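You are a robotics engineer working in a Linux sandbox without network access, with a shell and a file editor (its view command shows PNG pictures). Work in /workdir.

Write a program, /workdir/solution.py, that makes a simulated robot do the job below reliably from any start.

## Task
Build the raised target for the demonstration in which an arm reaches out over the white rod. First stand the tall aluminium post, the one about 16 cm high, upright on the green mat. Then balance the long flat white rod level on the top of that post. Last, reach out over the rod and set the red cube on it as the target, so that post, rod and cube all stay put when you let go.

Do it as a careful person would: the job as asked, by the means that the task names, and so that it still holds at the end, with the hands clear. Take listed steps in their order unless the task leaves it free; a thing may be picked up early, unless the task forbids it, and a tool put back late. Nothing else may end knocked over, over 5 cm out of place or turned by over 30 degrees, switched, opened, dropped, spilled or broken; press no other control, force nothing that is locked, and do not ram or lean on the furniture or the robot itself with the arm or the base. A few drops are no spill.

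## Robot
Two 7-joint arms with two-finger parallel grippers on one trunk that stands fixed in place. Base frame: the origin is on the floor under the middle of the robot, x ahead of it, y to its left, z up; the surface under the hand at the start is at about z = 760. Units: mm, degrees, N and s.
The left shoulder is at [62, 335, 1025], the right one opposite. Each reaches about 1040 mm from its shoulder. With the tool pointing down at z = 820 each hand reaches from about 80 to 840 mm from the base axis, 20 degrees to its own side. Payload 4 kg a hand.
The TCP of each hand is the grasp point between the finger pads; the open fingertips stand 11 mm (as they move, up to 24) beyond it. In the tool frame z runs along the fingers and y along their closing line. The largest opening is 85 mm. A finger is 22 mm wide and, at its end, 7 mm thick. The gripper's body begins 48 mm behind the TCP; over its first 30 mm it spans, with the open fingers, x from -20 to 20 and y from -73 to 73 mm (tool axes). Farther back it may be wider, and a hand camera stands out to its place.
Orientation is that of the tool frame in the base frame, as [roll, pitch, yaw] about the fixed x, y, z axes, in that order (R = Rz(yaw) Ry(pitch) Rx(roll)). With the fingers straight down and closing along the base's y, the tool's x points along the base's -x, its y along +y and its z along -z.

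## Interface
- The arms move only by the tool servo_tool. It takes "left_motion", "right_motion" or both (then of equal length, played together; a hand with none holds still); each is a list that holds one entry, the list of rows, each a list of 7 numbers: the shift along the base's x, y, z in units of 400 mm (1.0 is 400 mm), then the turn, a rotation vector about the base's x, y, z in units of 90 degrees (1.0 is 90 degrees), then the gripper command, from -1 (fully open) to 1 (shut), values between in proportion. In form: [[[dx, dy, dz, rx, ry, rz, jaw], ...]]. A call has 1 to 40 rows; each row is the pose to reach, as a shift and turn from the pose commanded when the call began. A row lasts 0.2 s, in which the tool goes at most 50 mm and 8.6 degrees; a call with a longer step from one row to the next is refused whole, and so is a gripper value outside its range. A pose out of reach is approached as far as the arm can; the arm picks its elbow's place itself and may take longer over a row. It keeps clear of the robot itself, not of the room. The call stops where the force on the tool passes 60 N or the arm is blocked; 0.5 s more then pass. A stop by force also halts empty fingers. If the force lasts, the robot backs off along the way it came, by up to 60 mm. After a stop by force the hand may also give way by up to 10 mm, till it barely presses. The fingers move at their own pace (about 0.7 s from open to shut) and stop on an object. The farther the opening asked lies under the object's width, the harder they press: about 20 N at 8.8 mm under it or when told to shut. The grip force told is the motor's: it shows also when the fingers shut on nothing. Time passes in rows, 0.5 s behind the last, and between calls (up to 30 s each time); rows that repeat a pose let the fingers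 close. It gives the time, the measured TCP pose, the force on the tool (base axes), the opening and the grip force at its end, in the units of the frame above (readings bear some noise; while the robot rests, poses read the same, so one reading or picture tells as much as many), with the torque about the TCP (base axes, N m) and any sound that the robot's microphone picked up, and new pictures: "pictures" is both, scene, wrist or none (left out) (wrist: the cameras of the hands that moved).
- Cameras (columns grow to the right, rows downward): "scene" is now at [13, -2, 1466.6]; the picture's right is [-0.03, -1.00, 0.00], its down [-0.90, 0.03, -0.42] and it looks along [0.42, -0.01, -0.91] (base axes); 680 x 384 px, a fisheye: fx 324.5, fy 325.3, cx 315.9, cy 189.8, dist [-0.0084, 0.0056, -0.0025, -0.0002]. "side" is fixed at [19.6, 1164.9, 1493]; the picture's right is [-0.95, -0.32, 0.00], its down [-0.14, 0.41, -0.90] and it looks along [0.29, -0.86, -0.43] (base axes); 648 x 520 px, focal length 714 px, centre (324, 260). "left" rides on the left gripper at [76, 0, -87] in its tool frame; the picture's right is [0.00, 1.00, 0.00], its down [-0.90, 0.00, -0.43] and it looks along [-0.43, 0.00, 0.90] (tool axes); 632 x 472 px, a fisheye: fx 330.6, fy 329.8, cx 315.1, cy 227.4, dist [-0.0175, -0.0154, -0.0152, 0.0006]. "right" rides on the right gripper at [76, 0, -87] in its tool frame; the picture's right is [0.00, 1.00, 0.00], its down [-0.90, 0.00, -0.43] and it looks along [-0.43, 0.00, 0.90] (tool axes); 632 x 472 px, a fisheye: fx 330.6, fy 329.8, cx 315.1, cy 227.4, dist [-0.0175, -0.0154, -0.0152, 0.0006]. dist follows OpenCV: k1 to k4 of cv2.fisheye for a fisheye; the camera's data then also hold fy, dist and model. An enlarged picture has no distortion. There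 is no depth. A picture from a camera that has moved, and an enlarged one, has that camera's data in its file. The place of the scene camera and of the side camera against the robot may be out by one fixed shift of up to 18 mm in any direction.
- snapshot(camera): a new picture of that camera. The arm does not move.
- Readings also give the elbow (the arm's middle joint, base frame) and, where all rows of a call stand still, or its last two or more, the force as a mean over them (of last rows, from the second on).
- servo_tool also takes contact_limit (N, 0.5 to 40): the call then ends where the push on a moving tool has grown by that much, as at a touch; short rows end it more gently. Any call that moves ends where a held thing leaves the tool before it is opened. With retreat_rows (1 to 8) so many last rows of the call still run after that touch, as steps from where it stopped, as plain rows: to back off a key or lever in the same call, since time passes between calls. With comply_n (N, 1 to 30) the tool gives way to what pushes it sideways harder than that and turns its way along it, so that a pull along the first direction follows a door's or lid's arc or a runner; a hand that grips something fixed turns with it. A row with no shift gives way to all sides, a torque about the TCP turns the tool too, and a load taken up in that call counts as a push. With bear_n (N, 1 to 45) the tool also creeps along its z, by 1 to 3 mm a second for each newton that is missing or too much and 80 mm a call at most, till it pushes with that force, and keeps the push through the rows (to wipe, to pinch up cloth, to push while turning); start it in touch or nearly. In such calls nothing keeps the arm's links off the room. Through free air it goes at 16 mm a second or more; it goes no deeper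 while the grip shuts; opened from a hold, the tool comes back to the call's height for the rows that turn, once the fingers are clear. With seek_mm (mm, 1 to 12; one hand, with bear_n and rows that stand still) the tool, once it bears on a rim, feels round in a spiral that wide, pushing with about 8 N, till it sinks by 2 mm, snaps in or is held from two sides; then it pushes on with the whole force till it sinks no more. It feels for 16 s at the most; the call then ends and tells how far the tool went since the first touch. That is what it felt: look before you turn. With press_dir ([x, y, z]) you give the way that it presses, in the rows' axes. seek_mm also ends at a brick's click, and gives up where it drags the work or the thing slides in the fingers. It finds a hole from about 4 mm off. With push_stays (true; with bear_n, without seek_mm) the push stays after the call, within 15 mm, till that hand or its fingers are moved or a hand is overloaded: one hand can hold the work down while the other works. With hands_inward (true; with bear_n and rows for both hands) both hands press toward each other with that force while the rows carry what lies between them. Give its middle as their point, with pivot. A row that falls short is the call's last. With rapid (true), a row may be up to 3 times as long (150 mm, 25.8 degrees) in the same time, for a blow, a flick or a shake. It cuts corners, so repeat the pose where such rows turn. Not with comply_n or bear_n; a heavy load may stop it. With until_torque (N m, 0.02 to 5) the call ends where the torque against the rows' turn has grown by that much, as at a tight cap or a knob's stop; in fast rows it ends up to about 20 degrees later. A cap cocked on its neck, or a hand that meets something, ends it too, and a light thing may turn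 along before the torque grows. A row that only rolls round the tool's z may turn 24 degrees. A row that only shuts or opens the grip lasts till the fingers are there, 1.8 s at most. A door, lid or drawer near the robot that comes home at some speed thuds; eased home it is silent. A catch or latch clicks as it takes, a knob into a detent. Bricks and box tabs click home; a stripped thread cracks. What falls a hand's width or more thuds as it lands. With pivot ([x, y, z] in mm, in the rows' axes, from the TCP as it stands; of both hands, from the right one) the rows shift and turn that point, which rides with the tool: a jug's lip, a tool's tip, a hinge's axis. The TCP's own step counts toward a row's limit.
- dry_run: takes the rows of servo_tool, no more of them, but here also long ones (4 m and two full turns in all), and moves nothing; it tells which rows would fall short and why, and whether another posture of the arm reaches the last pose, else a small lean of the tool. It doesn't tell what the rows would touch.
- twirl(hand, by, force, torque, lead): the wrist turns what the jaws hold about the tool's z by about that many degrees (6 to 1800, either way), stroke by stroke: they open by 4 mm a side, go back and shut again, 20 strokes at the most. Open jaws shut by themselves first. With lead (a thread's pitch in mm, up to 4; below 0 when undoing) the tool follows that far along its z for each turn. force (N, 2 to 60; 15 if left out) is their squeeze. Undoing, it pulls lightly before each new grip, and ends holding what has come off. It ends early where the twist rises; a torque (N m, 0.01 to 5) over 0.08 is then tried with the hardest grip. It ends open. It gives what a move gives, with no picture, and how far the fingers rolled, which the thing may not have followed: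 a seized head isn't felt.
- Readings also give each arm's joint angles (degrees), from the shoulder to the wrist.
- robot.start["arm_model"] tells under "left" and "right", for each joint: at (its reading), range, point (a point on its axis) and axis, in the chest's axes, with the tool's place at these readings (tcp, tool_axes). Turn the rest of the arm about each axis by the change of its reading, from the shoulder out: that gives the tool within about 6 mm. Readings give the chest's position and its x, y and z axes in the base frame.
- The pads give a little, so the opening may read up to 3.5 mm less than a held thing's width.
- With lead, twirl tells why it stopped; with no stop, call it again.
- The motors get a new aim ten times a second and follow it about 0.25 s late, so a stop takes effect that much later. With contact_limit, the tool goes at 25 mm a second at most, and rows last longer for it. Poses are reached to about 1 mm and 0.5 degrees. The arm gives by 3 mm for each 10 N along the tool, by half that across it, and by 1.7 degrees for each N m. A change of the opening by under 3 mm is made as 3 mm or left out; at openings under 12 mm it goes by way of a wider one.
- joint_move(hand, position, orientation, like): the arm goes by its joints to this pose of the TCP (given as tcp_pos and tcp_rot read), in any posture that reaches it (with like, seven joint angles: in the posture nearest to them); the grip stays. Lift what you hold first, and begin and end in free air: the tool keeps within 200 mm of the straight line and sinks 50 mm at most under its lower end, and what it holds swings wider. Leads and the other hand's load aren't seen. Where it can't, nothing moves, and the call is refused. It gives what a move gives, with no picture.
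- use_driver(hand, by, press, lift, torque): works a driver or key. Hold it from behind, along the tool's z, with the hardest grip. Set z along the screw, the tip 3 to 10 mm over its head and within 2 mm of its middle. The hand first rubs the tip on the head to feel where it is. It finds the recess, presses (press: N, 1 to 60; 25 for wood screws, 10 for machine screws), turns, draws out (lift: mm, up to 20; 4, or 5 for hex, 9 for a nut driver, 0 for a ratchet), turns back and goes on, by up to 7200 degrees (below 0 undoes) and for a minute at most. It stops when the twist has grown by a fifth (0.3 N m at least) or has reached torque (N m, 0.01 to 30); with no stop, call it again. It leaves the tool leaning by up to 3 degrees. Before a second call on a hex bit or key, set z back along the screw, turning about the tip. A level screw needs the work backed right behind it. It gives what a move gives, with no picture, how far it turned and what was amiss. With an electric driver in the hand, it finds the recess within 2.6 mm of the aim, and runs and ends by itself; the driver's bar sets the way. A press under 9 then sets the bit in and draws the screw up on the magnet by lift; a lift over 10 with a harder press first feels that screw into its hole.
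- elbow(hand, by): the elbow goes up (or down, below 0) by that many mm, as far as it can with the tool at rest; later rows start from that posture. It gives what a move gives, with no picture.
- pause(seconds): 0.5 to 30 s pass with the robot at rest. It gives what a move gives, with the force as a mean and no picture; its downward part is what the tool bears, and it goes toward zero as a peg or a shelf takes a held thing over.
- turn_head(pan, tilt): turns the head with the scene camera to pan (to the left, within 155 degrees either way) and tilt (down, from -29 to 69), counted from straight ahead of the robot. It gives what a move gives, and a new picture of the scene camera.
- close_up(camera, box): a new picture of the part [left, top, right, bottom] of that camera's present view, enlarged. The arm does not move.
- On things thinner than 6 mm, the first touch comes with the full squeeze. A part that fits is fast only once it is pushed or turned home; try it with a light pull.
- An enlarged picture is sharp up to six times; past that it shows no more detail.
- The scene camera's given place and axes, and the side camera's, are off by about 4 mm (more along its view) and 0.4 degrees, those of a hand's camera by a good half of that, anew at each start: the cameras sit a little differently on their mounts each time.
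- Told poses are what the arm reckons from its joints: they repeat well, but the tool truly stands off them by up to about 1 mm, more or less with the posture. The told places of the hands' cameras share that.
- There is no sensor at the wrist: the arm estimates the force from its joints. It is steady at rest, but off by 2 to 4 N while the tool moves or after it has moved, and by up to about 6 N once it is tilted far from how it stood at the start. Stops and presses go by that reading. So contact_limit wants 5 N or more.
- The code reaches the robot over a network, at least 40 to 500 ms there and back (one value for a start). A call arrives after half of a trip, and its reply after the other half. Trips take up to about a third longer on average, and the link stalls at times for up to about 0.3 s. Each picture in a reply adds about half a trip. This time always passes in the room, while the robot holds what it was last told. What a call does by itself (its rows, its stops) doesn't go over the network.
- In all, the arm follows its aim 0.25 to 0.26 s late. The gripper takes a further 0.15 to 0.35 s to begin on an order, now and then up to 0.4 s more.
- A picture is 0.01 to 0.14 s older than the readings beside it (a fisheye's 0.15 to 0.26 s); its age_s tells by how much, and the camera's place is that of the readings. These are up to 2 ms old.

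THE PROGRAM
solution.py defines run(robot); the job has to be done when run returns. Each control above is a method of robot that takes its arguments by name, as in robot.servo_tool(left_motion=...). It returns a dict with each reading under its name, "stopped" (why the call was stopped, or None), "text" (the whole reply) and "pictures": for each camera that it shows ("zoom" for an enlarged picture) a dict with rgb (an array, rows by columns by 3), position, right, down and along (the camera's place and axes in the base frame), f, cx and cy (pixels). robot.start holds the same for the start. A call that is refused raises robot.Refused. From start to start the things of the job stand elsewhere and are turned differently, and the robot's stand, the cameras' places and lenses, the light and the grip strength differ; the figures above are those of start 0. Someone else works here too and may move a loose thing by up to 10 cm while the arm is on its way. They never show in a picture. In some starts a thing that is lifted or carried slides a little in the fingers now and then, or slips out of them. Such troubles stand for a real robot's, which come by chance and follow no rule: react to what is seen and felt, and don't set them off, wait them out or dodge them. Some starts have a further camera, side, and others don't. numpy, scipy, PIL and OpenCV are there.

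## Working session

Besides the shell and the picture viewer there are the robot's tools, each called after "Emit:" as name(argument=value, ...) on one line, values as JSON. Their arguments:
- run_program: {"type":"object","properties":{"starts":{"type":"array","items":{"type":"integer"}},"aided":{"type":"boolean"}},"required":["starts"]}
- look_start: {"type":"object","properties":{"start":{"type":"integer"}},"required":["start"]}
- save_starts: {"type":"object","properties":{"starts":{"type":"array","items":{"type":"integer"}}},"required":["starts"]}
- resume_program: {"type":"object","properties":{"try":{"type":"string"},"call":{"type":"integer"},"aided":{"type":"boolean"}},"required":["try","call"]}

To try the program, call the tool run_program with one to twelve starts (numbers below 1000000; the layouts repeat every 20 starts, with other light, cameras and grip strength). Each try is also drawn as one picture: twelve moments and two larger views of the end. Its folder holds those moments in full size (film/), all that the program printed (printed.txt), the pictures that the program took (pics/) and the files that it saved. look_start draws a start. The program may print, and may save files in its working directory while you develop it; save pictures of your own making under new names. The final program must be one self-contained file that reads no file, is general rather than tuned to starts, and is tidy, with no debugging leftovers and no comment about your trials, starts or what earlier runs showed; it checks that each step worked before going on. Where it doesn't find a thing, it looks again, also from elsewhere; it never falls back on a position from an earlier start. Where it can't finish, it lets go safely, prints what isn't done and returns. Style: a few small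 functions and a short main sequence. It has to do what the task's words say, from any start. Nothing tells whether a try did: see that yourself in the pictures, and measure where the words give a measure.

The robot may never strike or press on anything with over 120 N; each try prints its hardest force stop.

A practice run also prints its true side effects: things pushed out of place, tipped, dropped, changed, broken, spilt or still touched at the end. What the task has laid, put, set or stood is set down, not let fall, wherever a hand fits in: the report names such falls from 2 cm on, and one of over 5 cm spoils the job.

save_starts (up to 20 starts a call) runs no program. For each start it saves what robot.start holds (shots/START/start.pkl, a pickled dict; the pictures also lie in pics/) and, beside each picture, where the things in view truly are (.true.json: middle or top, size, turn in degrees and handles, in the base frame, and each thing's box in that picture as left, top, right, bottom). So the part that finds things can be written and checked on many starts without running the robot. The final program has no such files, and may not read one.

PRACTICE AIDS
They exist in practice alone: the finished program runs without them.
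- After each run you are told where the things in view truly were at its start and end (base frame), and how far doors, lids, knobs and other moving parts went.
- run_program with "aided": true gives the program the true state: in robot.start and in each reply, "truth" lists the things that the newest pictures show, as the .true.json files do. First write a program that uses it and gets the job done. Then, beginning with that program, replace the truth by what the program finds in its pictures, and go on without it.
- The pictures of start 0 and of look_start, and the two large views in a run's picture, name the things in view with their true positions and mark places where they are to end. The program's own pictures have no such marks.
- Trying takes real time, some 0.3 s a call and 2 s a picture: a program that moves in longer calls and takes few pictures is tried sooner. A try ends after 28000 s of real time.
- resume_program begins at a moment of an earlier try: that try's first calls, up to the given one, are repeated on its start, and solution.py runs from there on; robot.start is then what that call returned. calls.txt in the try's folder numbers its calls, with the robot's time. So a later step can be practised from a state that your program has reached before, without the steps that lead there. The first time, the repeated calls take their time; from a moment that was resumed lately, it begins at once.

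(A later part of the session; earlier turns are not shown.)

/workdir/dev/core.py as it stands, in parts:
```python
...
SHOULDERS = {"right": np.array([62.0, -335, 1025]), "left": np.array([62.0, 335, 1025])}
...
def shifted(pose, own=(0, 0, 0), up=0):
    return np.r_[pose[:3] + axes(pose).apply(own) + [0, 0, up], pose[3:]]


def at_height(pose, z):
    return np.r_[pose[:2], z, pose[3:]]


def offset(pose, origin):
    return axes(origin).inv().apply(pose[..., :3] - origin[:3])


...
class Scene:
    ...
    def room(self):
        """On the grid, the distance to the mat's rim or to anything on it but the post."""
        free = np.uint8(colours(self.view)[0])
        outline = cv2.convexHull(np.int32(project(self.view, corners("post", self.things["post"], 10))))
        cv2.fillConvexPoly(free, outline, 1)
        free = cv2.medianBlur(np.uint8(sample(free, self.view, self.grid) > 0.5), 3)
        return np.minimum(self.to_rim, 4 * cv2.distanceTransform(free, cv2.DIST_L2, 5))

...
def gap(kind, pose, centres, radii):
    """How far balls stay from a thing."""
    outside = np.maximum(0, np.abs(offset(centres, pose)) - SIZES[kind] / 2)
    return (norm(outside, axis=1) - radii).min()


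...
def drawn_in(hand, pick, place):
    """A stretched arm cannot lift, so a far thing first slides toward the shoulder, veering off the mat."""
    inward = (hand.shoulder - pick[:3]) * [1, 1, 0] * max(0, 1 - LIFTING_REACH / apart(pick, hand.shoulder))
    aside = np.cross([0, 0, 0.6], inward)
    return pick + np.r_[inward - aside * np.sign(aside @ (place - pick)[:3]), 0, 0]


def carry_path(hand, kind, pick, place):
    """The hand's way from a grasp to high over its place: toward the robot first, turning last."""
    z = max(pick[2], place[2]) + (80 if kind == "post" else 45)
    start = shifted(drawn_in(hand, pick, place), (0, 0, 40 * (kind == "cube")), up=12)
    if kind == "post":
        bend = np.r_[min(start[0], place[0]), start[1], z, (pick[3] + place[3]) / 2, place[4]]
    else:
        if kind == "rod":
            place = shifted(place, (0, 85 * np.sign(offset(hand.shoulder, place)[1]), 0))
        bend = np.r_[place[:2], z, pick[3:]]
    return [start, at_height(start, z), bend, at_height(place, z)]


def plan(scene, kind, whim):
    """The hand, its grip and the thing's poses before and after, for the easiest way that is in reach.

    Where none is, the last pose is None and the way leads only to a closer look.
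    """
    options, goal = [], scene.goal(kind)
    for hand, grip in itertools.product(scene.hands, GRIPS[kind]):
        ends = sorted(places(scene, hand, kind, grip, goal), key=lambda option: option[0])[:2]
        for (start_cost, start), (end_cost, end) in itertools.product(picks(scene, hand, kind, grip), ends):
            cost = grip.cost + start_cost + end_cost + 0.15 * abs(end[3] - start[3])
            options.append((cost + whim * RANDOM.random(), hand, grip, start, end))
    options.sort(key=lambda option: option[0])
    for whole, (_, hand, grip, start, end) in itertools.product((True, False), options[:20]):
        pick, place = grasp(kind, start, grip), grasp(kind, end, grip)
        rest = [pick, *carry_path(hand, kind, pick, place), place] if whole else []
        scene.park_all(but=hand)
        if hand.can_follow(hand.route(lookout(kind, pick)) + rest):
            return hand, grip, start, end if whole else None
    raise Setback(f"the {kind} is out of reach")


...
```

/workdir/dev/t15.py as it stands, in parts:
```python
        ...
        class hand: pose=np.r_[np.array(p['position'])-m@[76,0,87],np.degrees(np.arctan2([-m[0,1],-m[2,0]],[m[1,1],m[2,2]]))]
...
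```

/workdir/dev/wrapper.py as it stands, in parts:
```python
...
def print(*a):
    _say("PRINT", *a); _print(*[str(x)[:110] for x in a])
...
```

Emit:
resume_program(try="026_start58", call=117, aided=true)

```text
start 58: the program ran to its end; ended at 302 s after 3 calls; force stops 0; side effects: rod on the floor; rod was dropped, not set down; picture: runs/027_start58/film.png
truly, at the start (base frame, mm): aluminium profile post middle [669.0, -188.0, 840.0], turned -29.0 degrees; green grid mat middle [736.0, 160.0, 761.0], turned -90.0 degrees; white rod middle [301.0, 194.0, 764.0], turned -91.0 degrees; aluminium post top top [669.0, -188.0, 920.0], turned -31.0 degrees; red cube middle [497.0, -192.0, 775.0], turned -153.0 degrees; esc key middle [507.0, -299.0, 793.0], slid to -0.0 (shut 0.0, open 3.0); grave key middle [487.0, -309.0, 791.0], slid to -0.0 (shut 0.0, open 3.0); tab key middle [472.0, -322.0, 790.0], slid to -0.0 (shut 0.0, open 3.0); media web key middle [535.0, -290.0, 793.0], slid to -0.0 (shut 0.0, open 1.0); caps key middle [456.0, -332.0, 788.0], slid to -0.0 (shut 0.0, open 3.0); one key middle [496.0, -326.0, 791.0], slid to -0.0 (shut 0.0, open 3.0); shift key middle [442.0, -345.0, 787.0], slid to -0.0 (shut 0.0, open 3.0); ctrl key middle [422.0, -347.0, 785.0], slid to -0.0 (shut 0.0, open 3.0); letter q key middle [483.0, -343.0, 790.0], slid to -0.0 (shut 0.0, open 3.0); media mail key middle [544.0, -307.0, 793.0], slid to -0.0 (shut 0.0, open 1.0); function one key middle [524.0, -333.0, 793.0], slid to -0.0 (shut 0.0, open 3.0)
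truly, at the end (base frame, mm): aluminium profile post middle [572.0, 240.0, 843.0], turned -16.0 degrees; green grid mat middle [736.0, 160.0, 761.0], turned -90.0 degrees; white rod middle [151.0, 220.0, 43.0], turned -82.0 degrees; aluminium post top top [572.0, 240.0, 923.0], turned -18.0 degrees; red cube middle [497.0, -192.0, 775.0], turned -153.0 degrees; right alt key middle [514.0, -532.0, 785.0], slid to -0.0 (shut 0.0, open 3.0); menu key middle [525.0, -553.0, 785.0], slid to -0.0 (shut 0.0, open 3.0); space key middle [479.0, -462.0, 785.0], slid to -0.0 (shut 0.0, open 3.0); right ctrl key middle [537.0, -576.0, 785.0], slid to -0.0 (shut 0.0, open 3.0); dot key middle [524.0, -509.0, 787.0], slid to -0.0 (shut 0.0, open 3.0); slash key middle [532.0, -525.0, 787.0], slid to -0.0 (shut 0.0, open 3.0); comma key middle [515.0, -492.0, 787.0], slid to -0.0 (shut 0.0, open 3.0); letter m key middle [507.0, -475.0, 787.0], slid to -0.0 (shut 0.0, open 3.0); right shift key middle [548.0, -557.0, 787.0], slid to -0.0 (shut 0.0, open 3.0); letter n key middle [498.0, -458.0, 787.0], slid to -0.0 (shut 0.0, open 3.0); left key middle [550.0, -603.0, 785.0], slid to -0.0 (shut 0.0, open 3.0)
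truly, parts that move: esc key slides from 0 (shut) to 3 (open) mm: -0 at the start, -0 to -0 on the way, -0 at the end; grave key slides from 0 (shut) to 3 (open) mm: -0 at the start, -0 to -0 on the way, -0 at the end; tab key slides from 0 (shut) to 3 (open) mm: -0 at the start, -0 to -0 on the way, -0 at the end; media web key slides from 0 (shut) to 1 (open) mm: -0 at the start, -0 to -0 on the way, -0 at the end; caps key slides from 0 (shut) to 3 (open) mm: -0 at the start, -0 to -0 on the way, -0 at the end; one key slides from 0 (shut) to 3 (open) mm: -0 at the start, -0 to -0 on the way, -0 at the end; shift key slides from 0 (shut) to 3 (open) mm: -0 at the start, -0 to -0 on the way, -0 at the end; ctrl key slides from 0 (shut) to 3 (open) mm: -0 at the start, -0 to -0 on the way, -0 at the end
clock: 301.1
left_tcp_pos: [296.3, 190.5, 968.2]
left_tcp_rot: [179.8, -0.1, 89.3]
left_contact_force: [0.9, 0.0, -1.1]
left_torque: [-0.17, 0.19, -0.02]
left_gripper_width: 0.0
left_grip_force: 19.4
left_joint angles: [-77.4, -25.0, -81.0, 119.7, -27.0, 66.7, -80.8]
left_elbow: [9.1, 153.0, 1402.8]
right_tcp_pos: [379.8, -580.2, 1080.0]
right_tcp_rot: [-179.9, -0.2, 0.2]
right_contact_force: [-0.9, 1.4, -1.1]
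right_torque: [-0.08, -0.1, -0.02]
right_gripper_width: 85.3
right_grip_force: 0.1
right_joint angles: [-40.8, 13.1, -3.2, 85.2, 0.6, 81.6, 37.8]
right_elbow: [128.1, -396.0, 1435.1]
left joints allow a turn about the tool's z of: [280.0, -150.0]
chest position: [-0.1, -0.0, 1024.7]
chest axes: [[1.0, 0.0, 0.0001], [0.0, 1.0, 0.0], [-0.0001, 0.0, 1.0]]
head pan, tilt: [0.0, 52.9]
heard: thud
stopped in row 12 (left hand): the held thing left the tool; the commanded pose is now the 
left  [('white rod', [179.0, 201.0, 186.0], -96.0, 20)]
scene  [('white rod', [150.0, 220.0, 43.0], -82.0, 166)]
left  [('white rod', [151.0, 220.0, 43.0], -82.0, 165)]
```

```bash
cd /workdir; cp dev/core.py solution.py; d=$(ls -td runs/* | head -1); echo $d; ls $d/pics | grep png | tail -6
```

```text
runs/027_start58
149_left.png
150_scene.png
151_left.png
```

```bash
cd /workdir; python - <<'E'
import cv2,numpy as np
a=[cv2.imread(f) for f in ('runs/026_start58/pics/139_left.png','runs/027_start58/pics/149_left.png')]
cv2.imwrite('dev/a.png',np.hstack(a))
E
grep -h -B1 -A8 "left the tool" runs/02[0-3]*/log.txt runs/01[5-9]*/log.txt | grep -E "left the tool|TRUTH" | grep -v PRINT | sed -E 's/ +/ /g; s/F \[.*stopped/stopped/; s/: the held.*//' | cut -c1-130 | head -70
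```

```text
 TRUTH post [789. -47. 840. -11. 0.]
#31 83.0 servo_tool left [747.2 -44.7 974.6] [-180. -70. -9.] w 0.0 stopped in row 12 (left hand)
 TRUTH post [ 723. -104. 840. -78. 0.]
#33 105.7 servo_tool right [ 680.8 -102.7 974.7] [-180. -71. 12.] w 0.0 stopped in row 18 (right hand)
 TRUTH rod [ 406. -145. 764. 3. 0.]
#35 101.7 servo_tool left [ 606.1 -226.2 982.4] [180. -40. -74.] w 0.0 stopped in row 5 (left hand)
 TRUTH post [ 555. -140. 788. 100. 90.]
 TRUTH rod [ 400. -142. 764. 4. 0.]
 TRUTH post [ 544. -118. 788. -90. 90.]
#68 184.8 servo_tool right [552.6 -93.5 913. ] [-180. 20. 95.] w 27.5 stopped in row 7 (right hand)
 TRUTH rod [ 399. -142. 764. 4. 0.]
#140 343.6 servo_tool left [ 401.4 -140.2 844.3] [180. 0. 4.] w 27.5 stopped in row 5 (left hand)
 TRUTH post [ 627. -193. 840. -7. 0.]
#31 84.8 servo_tool right [ 625.9 -191.8 974.7] [180. -70. -7.] w 29.6 stopped in row 22 (right hand)
 TRUTH post [ 518. 18. 782. -180. 91.]
#60 158.5 servo_tool right [625.9 75.5 977.9] [180. -55. 12.] w 15.2 stopped in row 17 (right hand)
 TRUTH post [577. 140. 843. 77. 1.]
#89 240.6 servo_tool left [600.6 168.8 974.5] [180. -70. -96.] w 19.6 stopped in row 13 (left hand)
 TRUTH rod [367. 185. 764. 102. 0.]
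#149 365.0 servo_tool left [364. 184.9 915.5] [-180. 0. -78.] w 0.0 stopped in row 9 (left hand)
 TRUTH post [972. -11. 840. -19. 0.]
#28 78.7 servo_tool left [933.1 0.5 955.9] [-179. -70. -21.] w 0.0 stopped in row 8 (left hand)
```

View /workdir/dev/a.png

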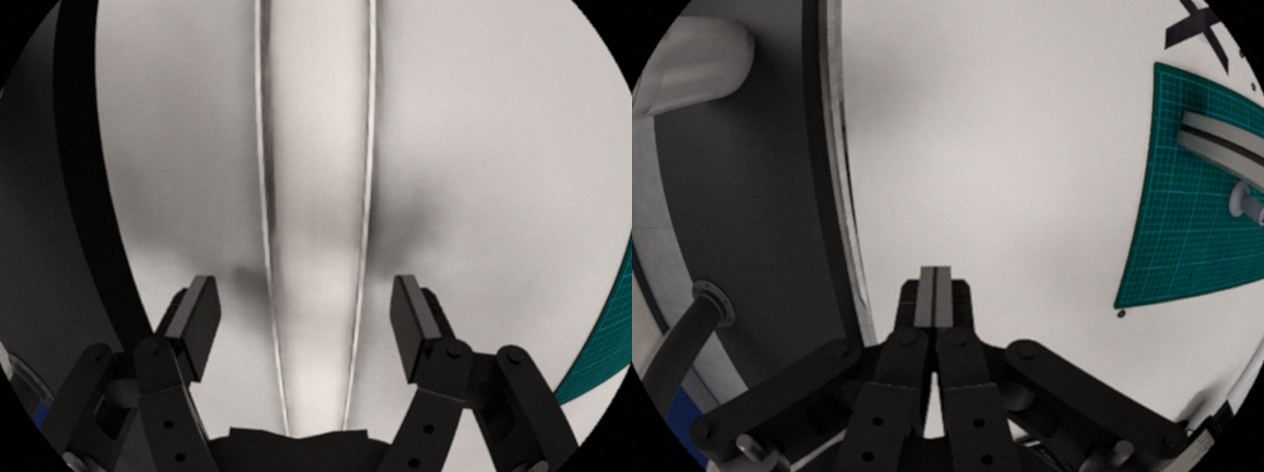

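```bash
cd /workdir; for d in runs/02[456]_*; do n=$(grep -c turn_head $d/calls.txt); s=$(grep -c Setback $d/printed.txt); [ $s -gt 0 ] && echo "$d surveys $n setbacks $s extra $((n-4-s))"; done
python - <<'E'
import cv2,glob,numpy as np
rows=[]
for r in ('025_start41','025_start42','025_start49','024_start31'):
    f=sorted(glob.glob(f'runs/{r}/pics/*_scene.png'))[2::2][-7:]
    ims=[cv2.imread(x)[70:320,150:470] for x in f]; ims+= [np.zeros_like(ims[0])]*(7-len(ims))
    rows.append(np.hstack(ims))
cv2.imwrite('dev/a.png',cv2.resize(np.vstack(rows),None,fx=.62,fy=.62,interpolation=cv2.INTER_AREA))
E
```

```text
runs/024_start31 surveys 10 setbacks 6 extra 0
runs/025_start40 surveys 8 setbacks 4 extra 0
runs/025_start41 surveys 7 setbacks 3 extra 0
runs/025_start42 surveys 6 setbacks 2 extra 0
runs/025_start44 surveys 6 setbacks 1 extra 1
runs/025_start49 surveys 6 setbacks 2 extra 0
runs/026_start57 surveys 5 setbacks 1 extra 0
runs/026_start58 surveys 15 setbacks 13 extra -2
```

View /workdir/dev/a.png

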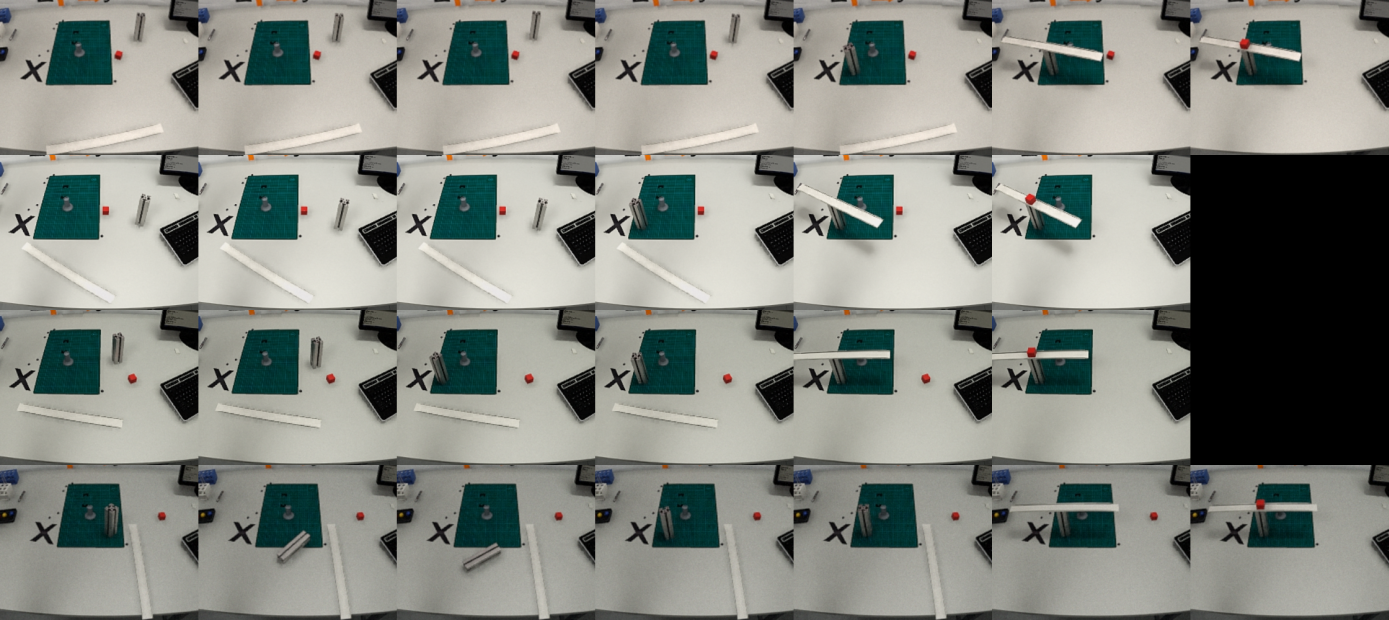

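```bash
cd /workdir; cp dev/core.py dev/core_v5.py; python - <<'E'
p='dev/core.py'; s=open(p).read()
old=s[s.index('def carry_path('):s.index('def plan(')]
new='''def off_the_edge(pose, place):
    """The rod comes in from the table's front edge before it goes high, as far as the post leaves room."""
    while pose[0] < 430 and gap("rod", np.r_[pose[:2], place[2], pose[3], 0], place[None, :3], 0) > 130:
        pose = pose + [10, 0, 0, 0, 0]
    return pose


def carry_path(hand, kind, pick, place):
    """The hand's way from a grasp to high over its place, or for the rod to where the post shows."""
    z = max(pick[2], place[2]) + (80 if kind == "post" else 45)
    low = [shifted(drawn_in(hand, pick, place), (0, 0, 0 if kind == "post" else 40), up=12)]
    if kind == "rod":
        low.append(off_the_edge(low[0], place))
        place = shifted(place, (0, 85 * np.sign(offset(hand.shoulder, place)[1]), 0))
    if kind == "post":
        bend = np.r_[min(low[0][0], place[0]), low[0][1], z, (pick[3] + place[3]) / 2, place[4]]
    else:
        bend = np.r_[place[:2], z, pick[3:]]
    return [*low, at_height(low[-1], z), bend, at_height(place, z)]


'''
open(p,'w').write(s.replace(old,new))
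E
awk 'length>110' dev/core.py; cp dev/core.py solution.py; python - <<'E'
import sys; sys.path.insert(0,'/workdir/dev'); import core as C, numpy as np
np.set_printoptions(suppress=True,precision=0)
class H: shoulder=C.SHOULDERS['left']
for pick,place in (([301,194,784,89,0],[572,240,947,90,0]),([361,151,784,59,0],[583,251,947,60,0]),([420,-149,784,3,0],[593,125,947,-90,0]),([259,-6,784,-79,-12],[585,194,947,-105,-12])):
    print(*C.carry_path(H,'rod',np.array(pick,float),np.array(place,float)))
E
```

```text
[301. 194. 836.  89.   0.] [431. 194. 836.  89.   0.] [431. 194. 992.  89.   0.] [487. 240. 992.  89.   0.] [487. 240. 992.  90.   0.]
[361. 151. 836.  59.   0.] [361. 151. 836.  59.   0.] [361. 151. 992.  59.   0.] [509. 294. 992.  59.   0.] [509. 294. 992.  60.   0.]
[ 420. -149.  836.    3.    0.] [ 430. -149.  836.    3.    0.] [ 430. -149.  992.    3.    0.] [508. 125. 992.   3.   0.] [508. 125. 992. -90.   0.]
[257.   2. 835. -79. -12.] [437.   2. 835. -79. -12.] [437.   2. 992. -79. -12.] [503. 216. 992. -79. -12.] [ 503.  216.  992. -105.  -12.]
```

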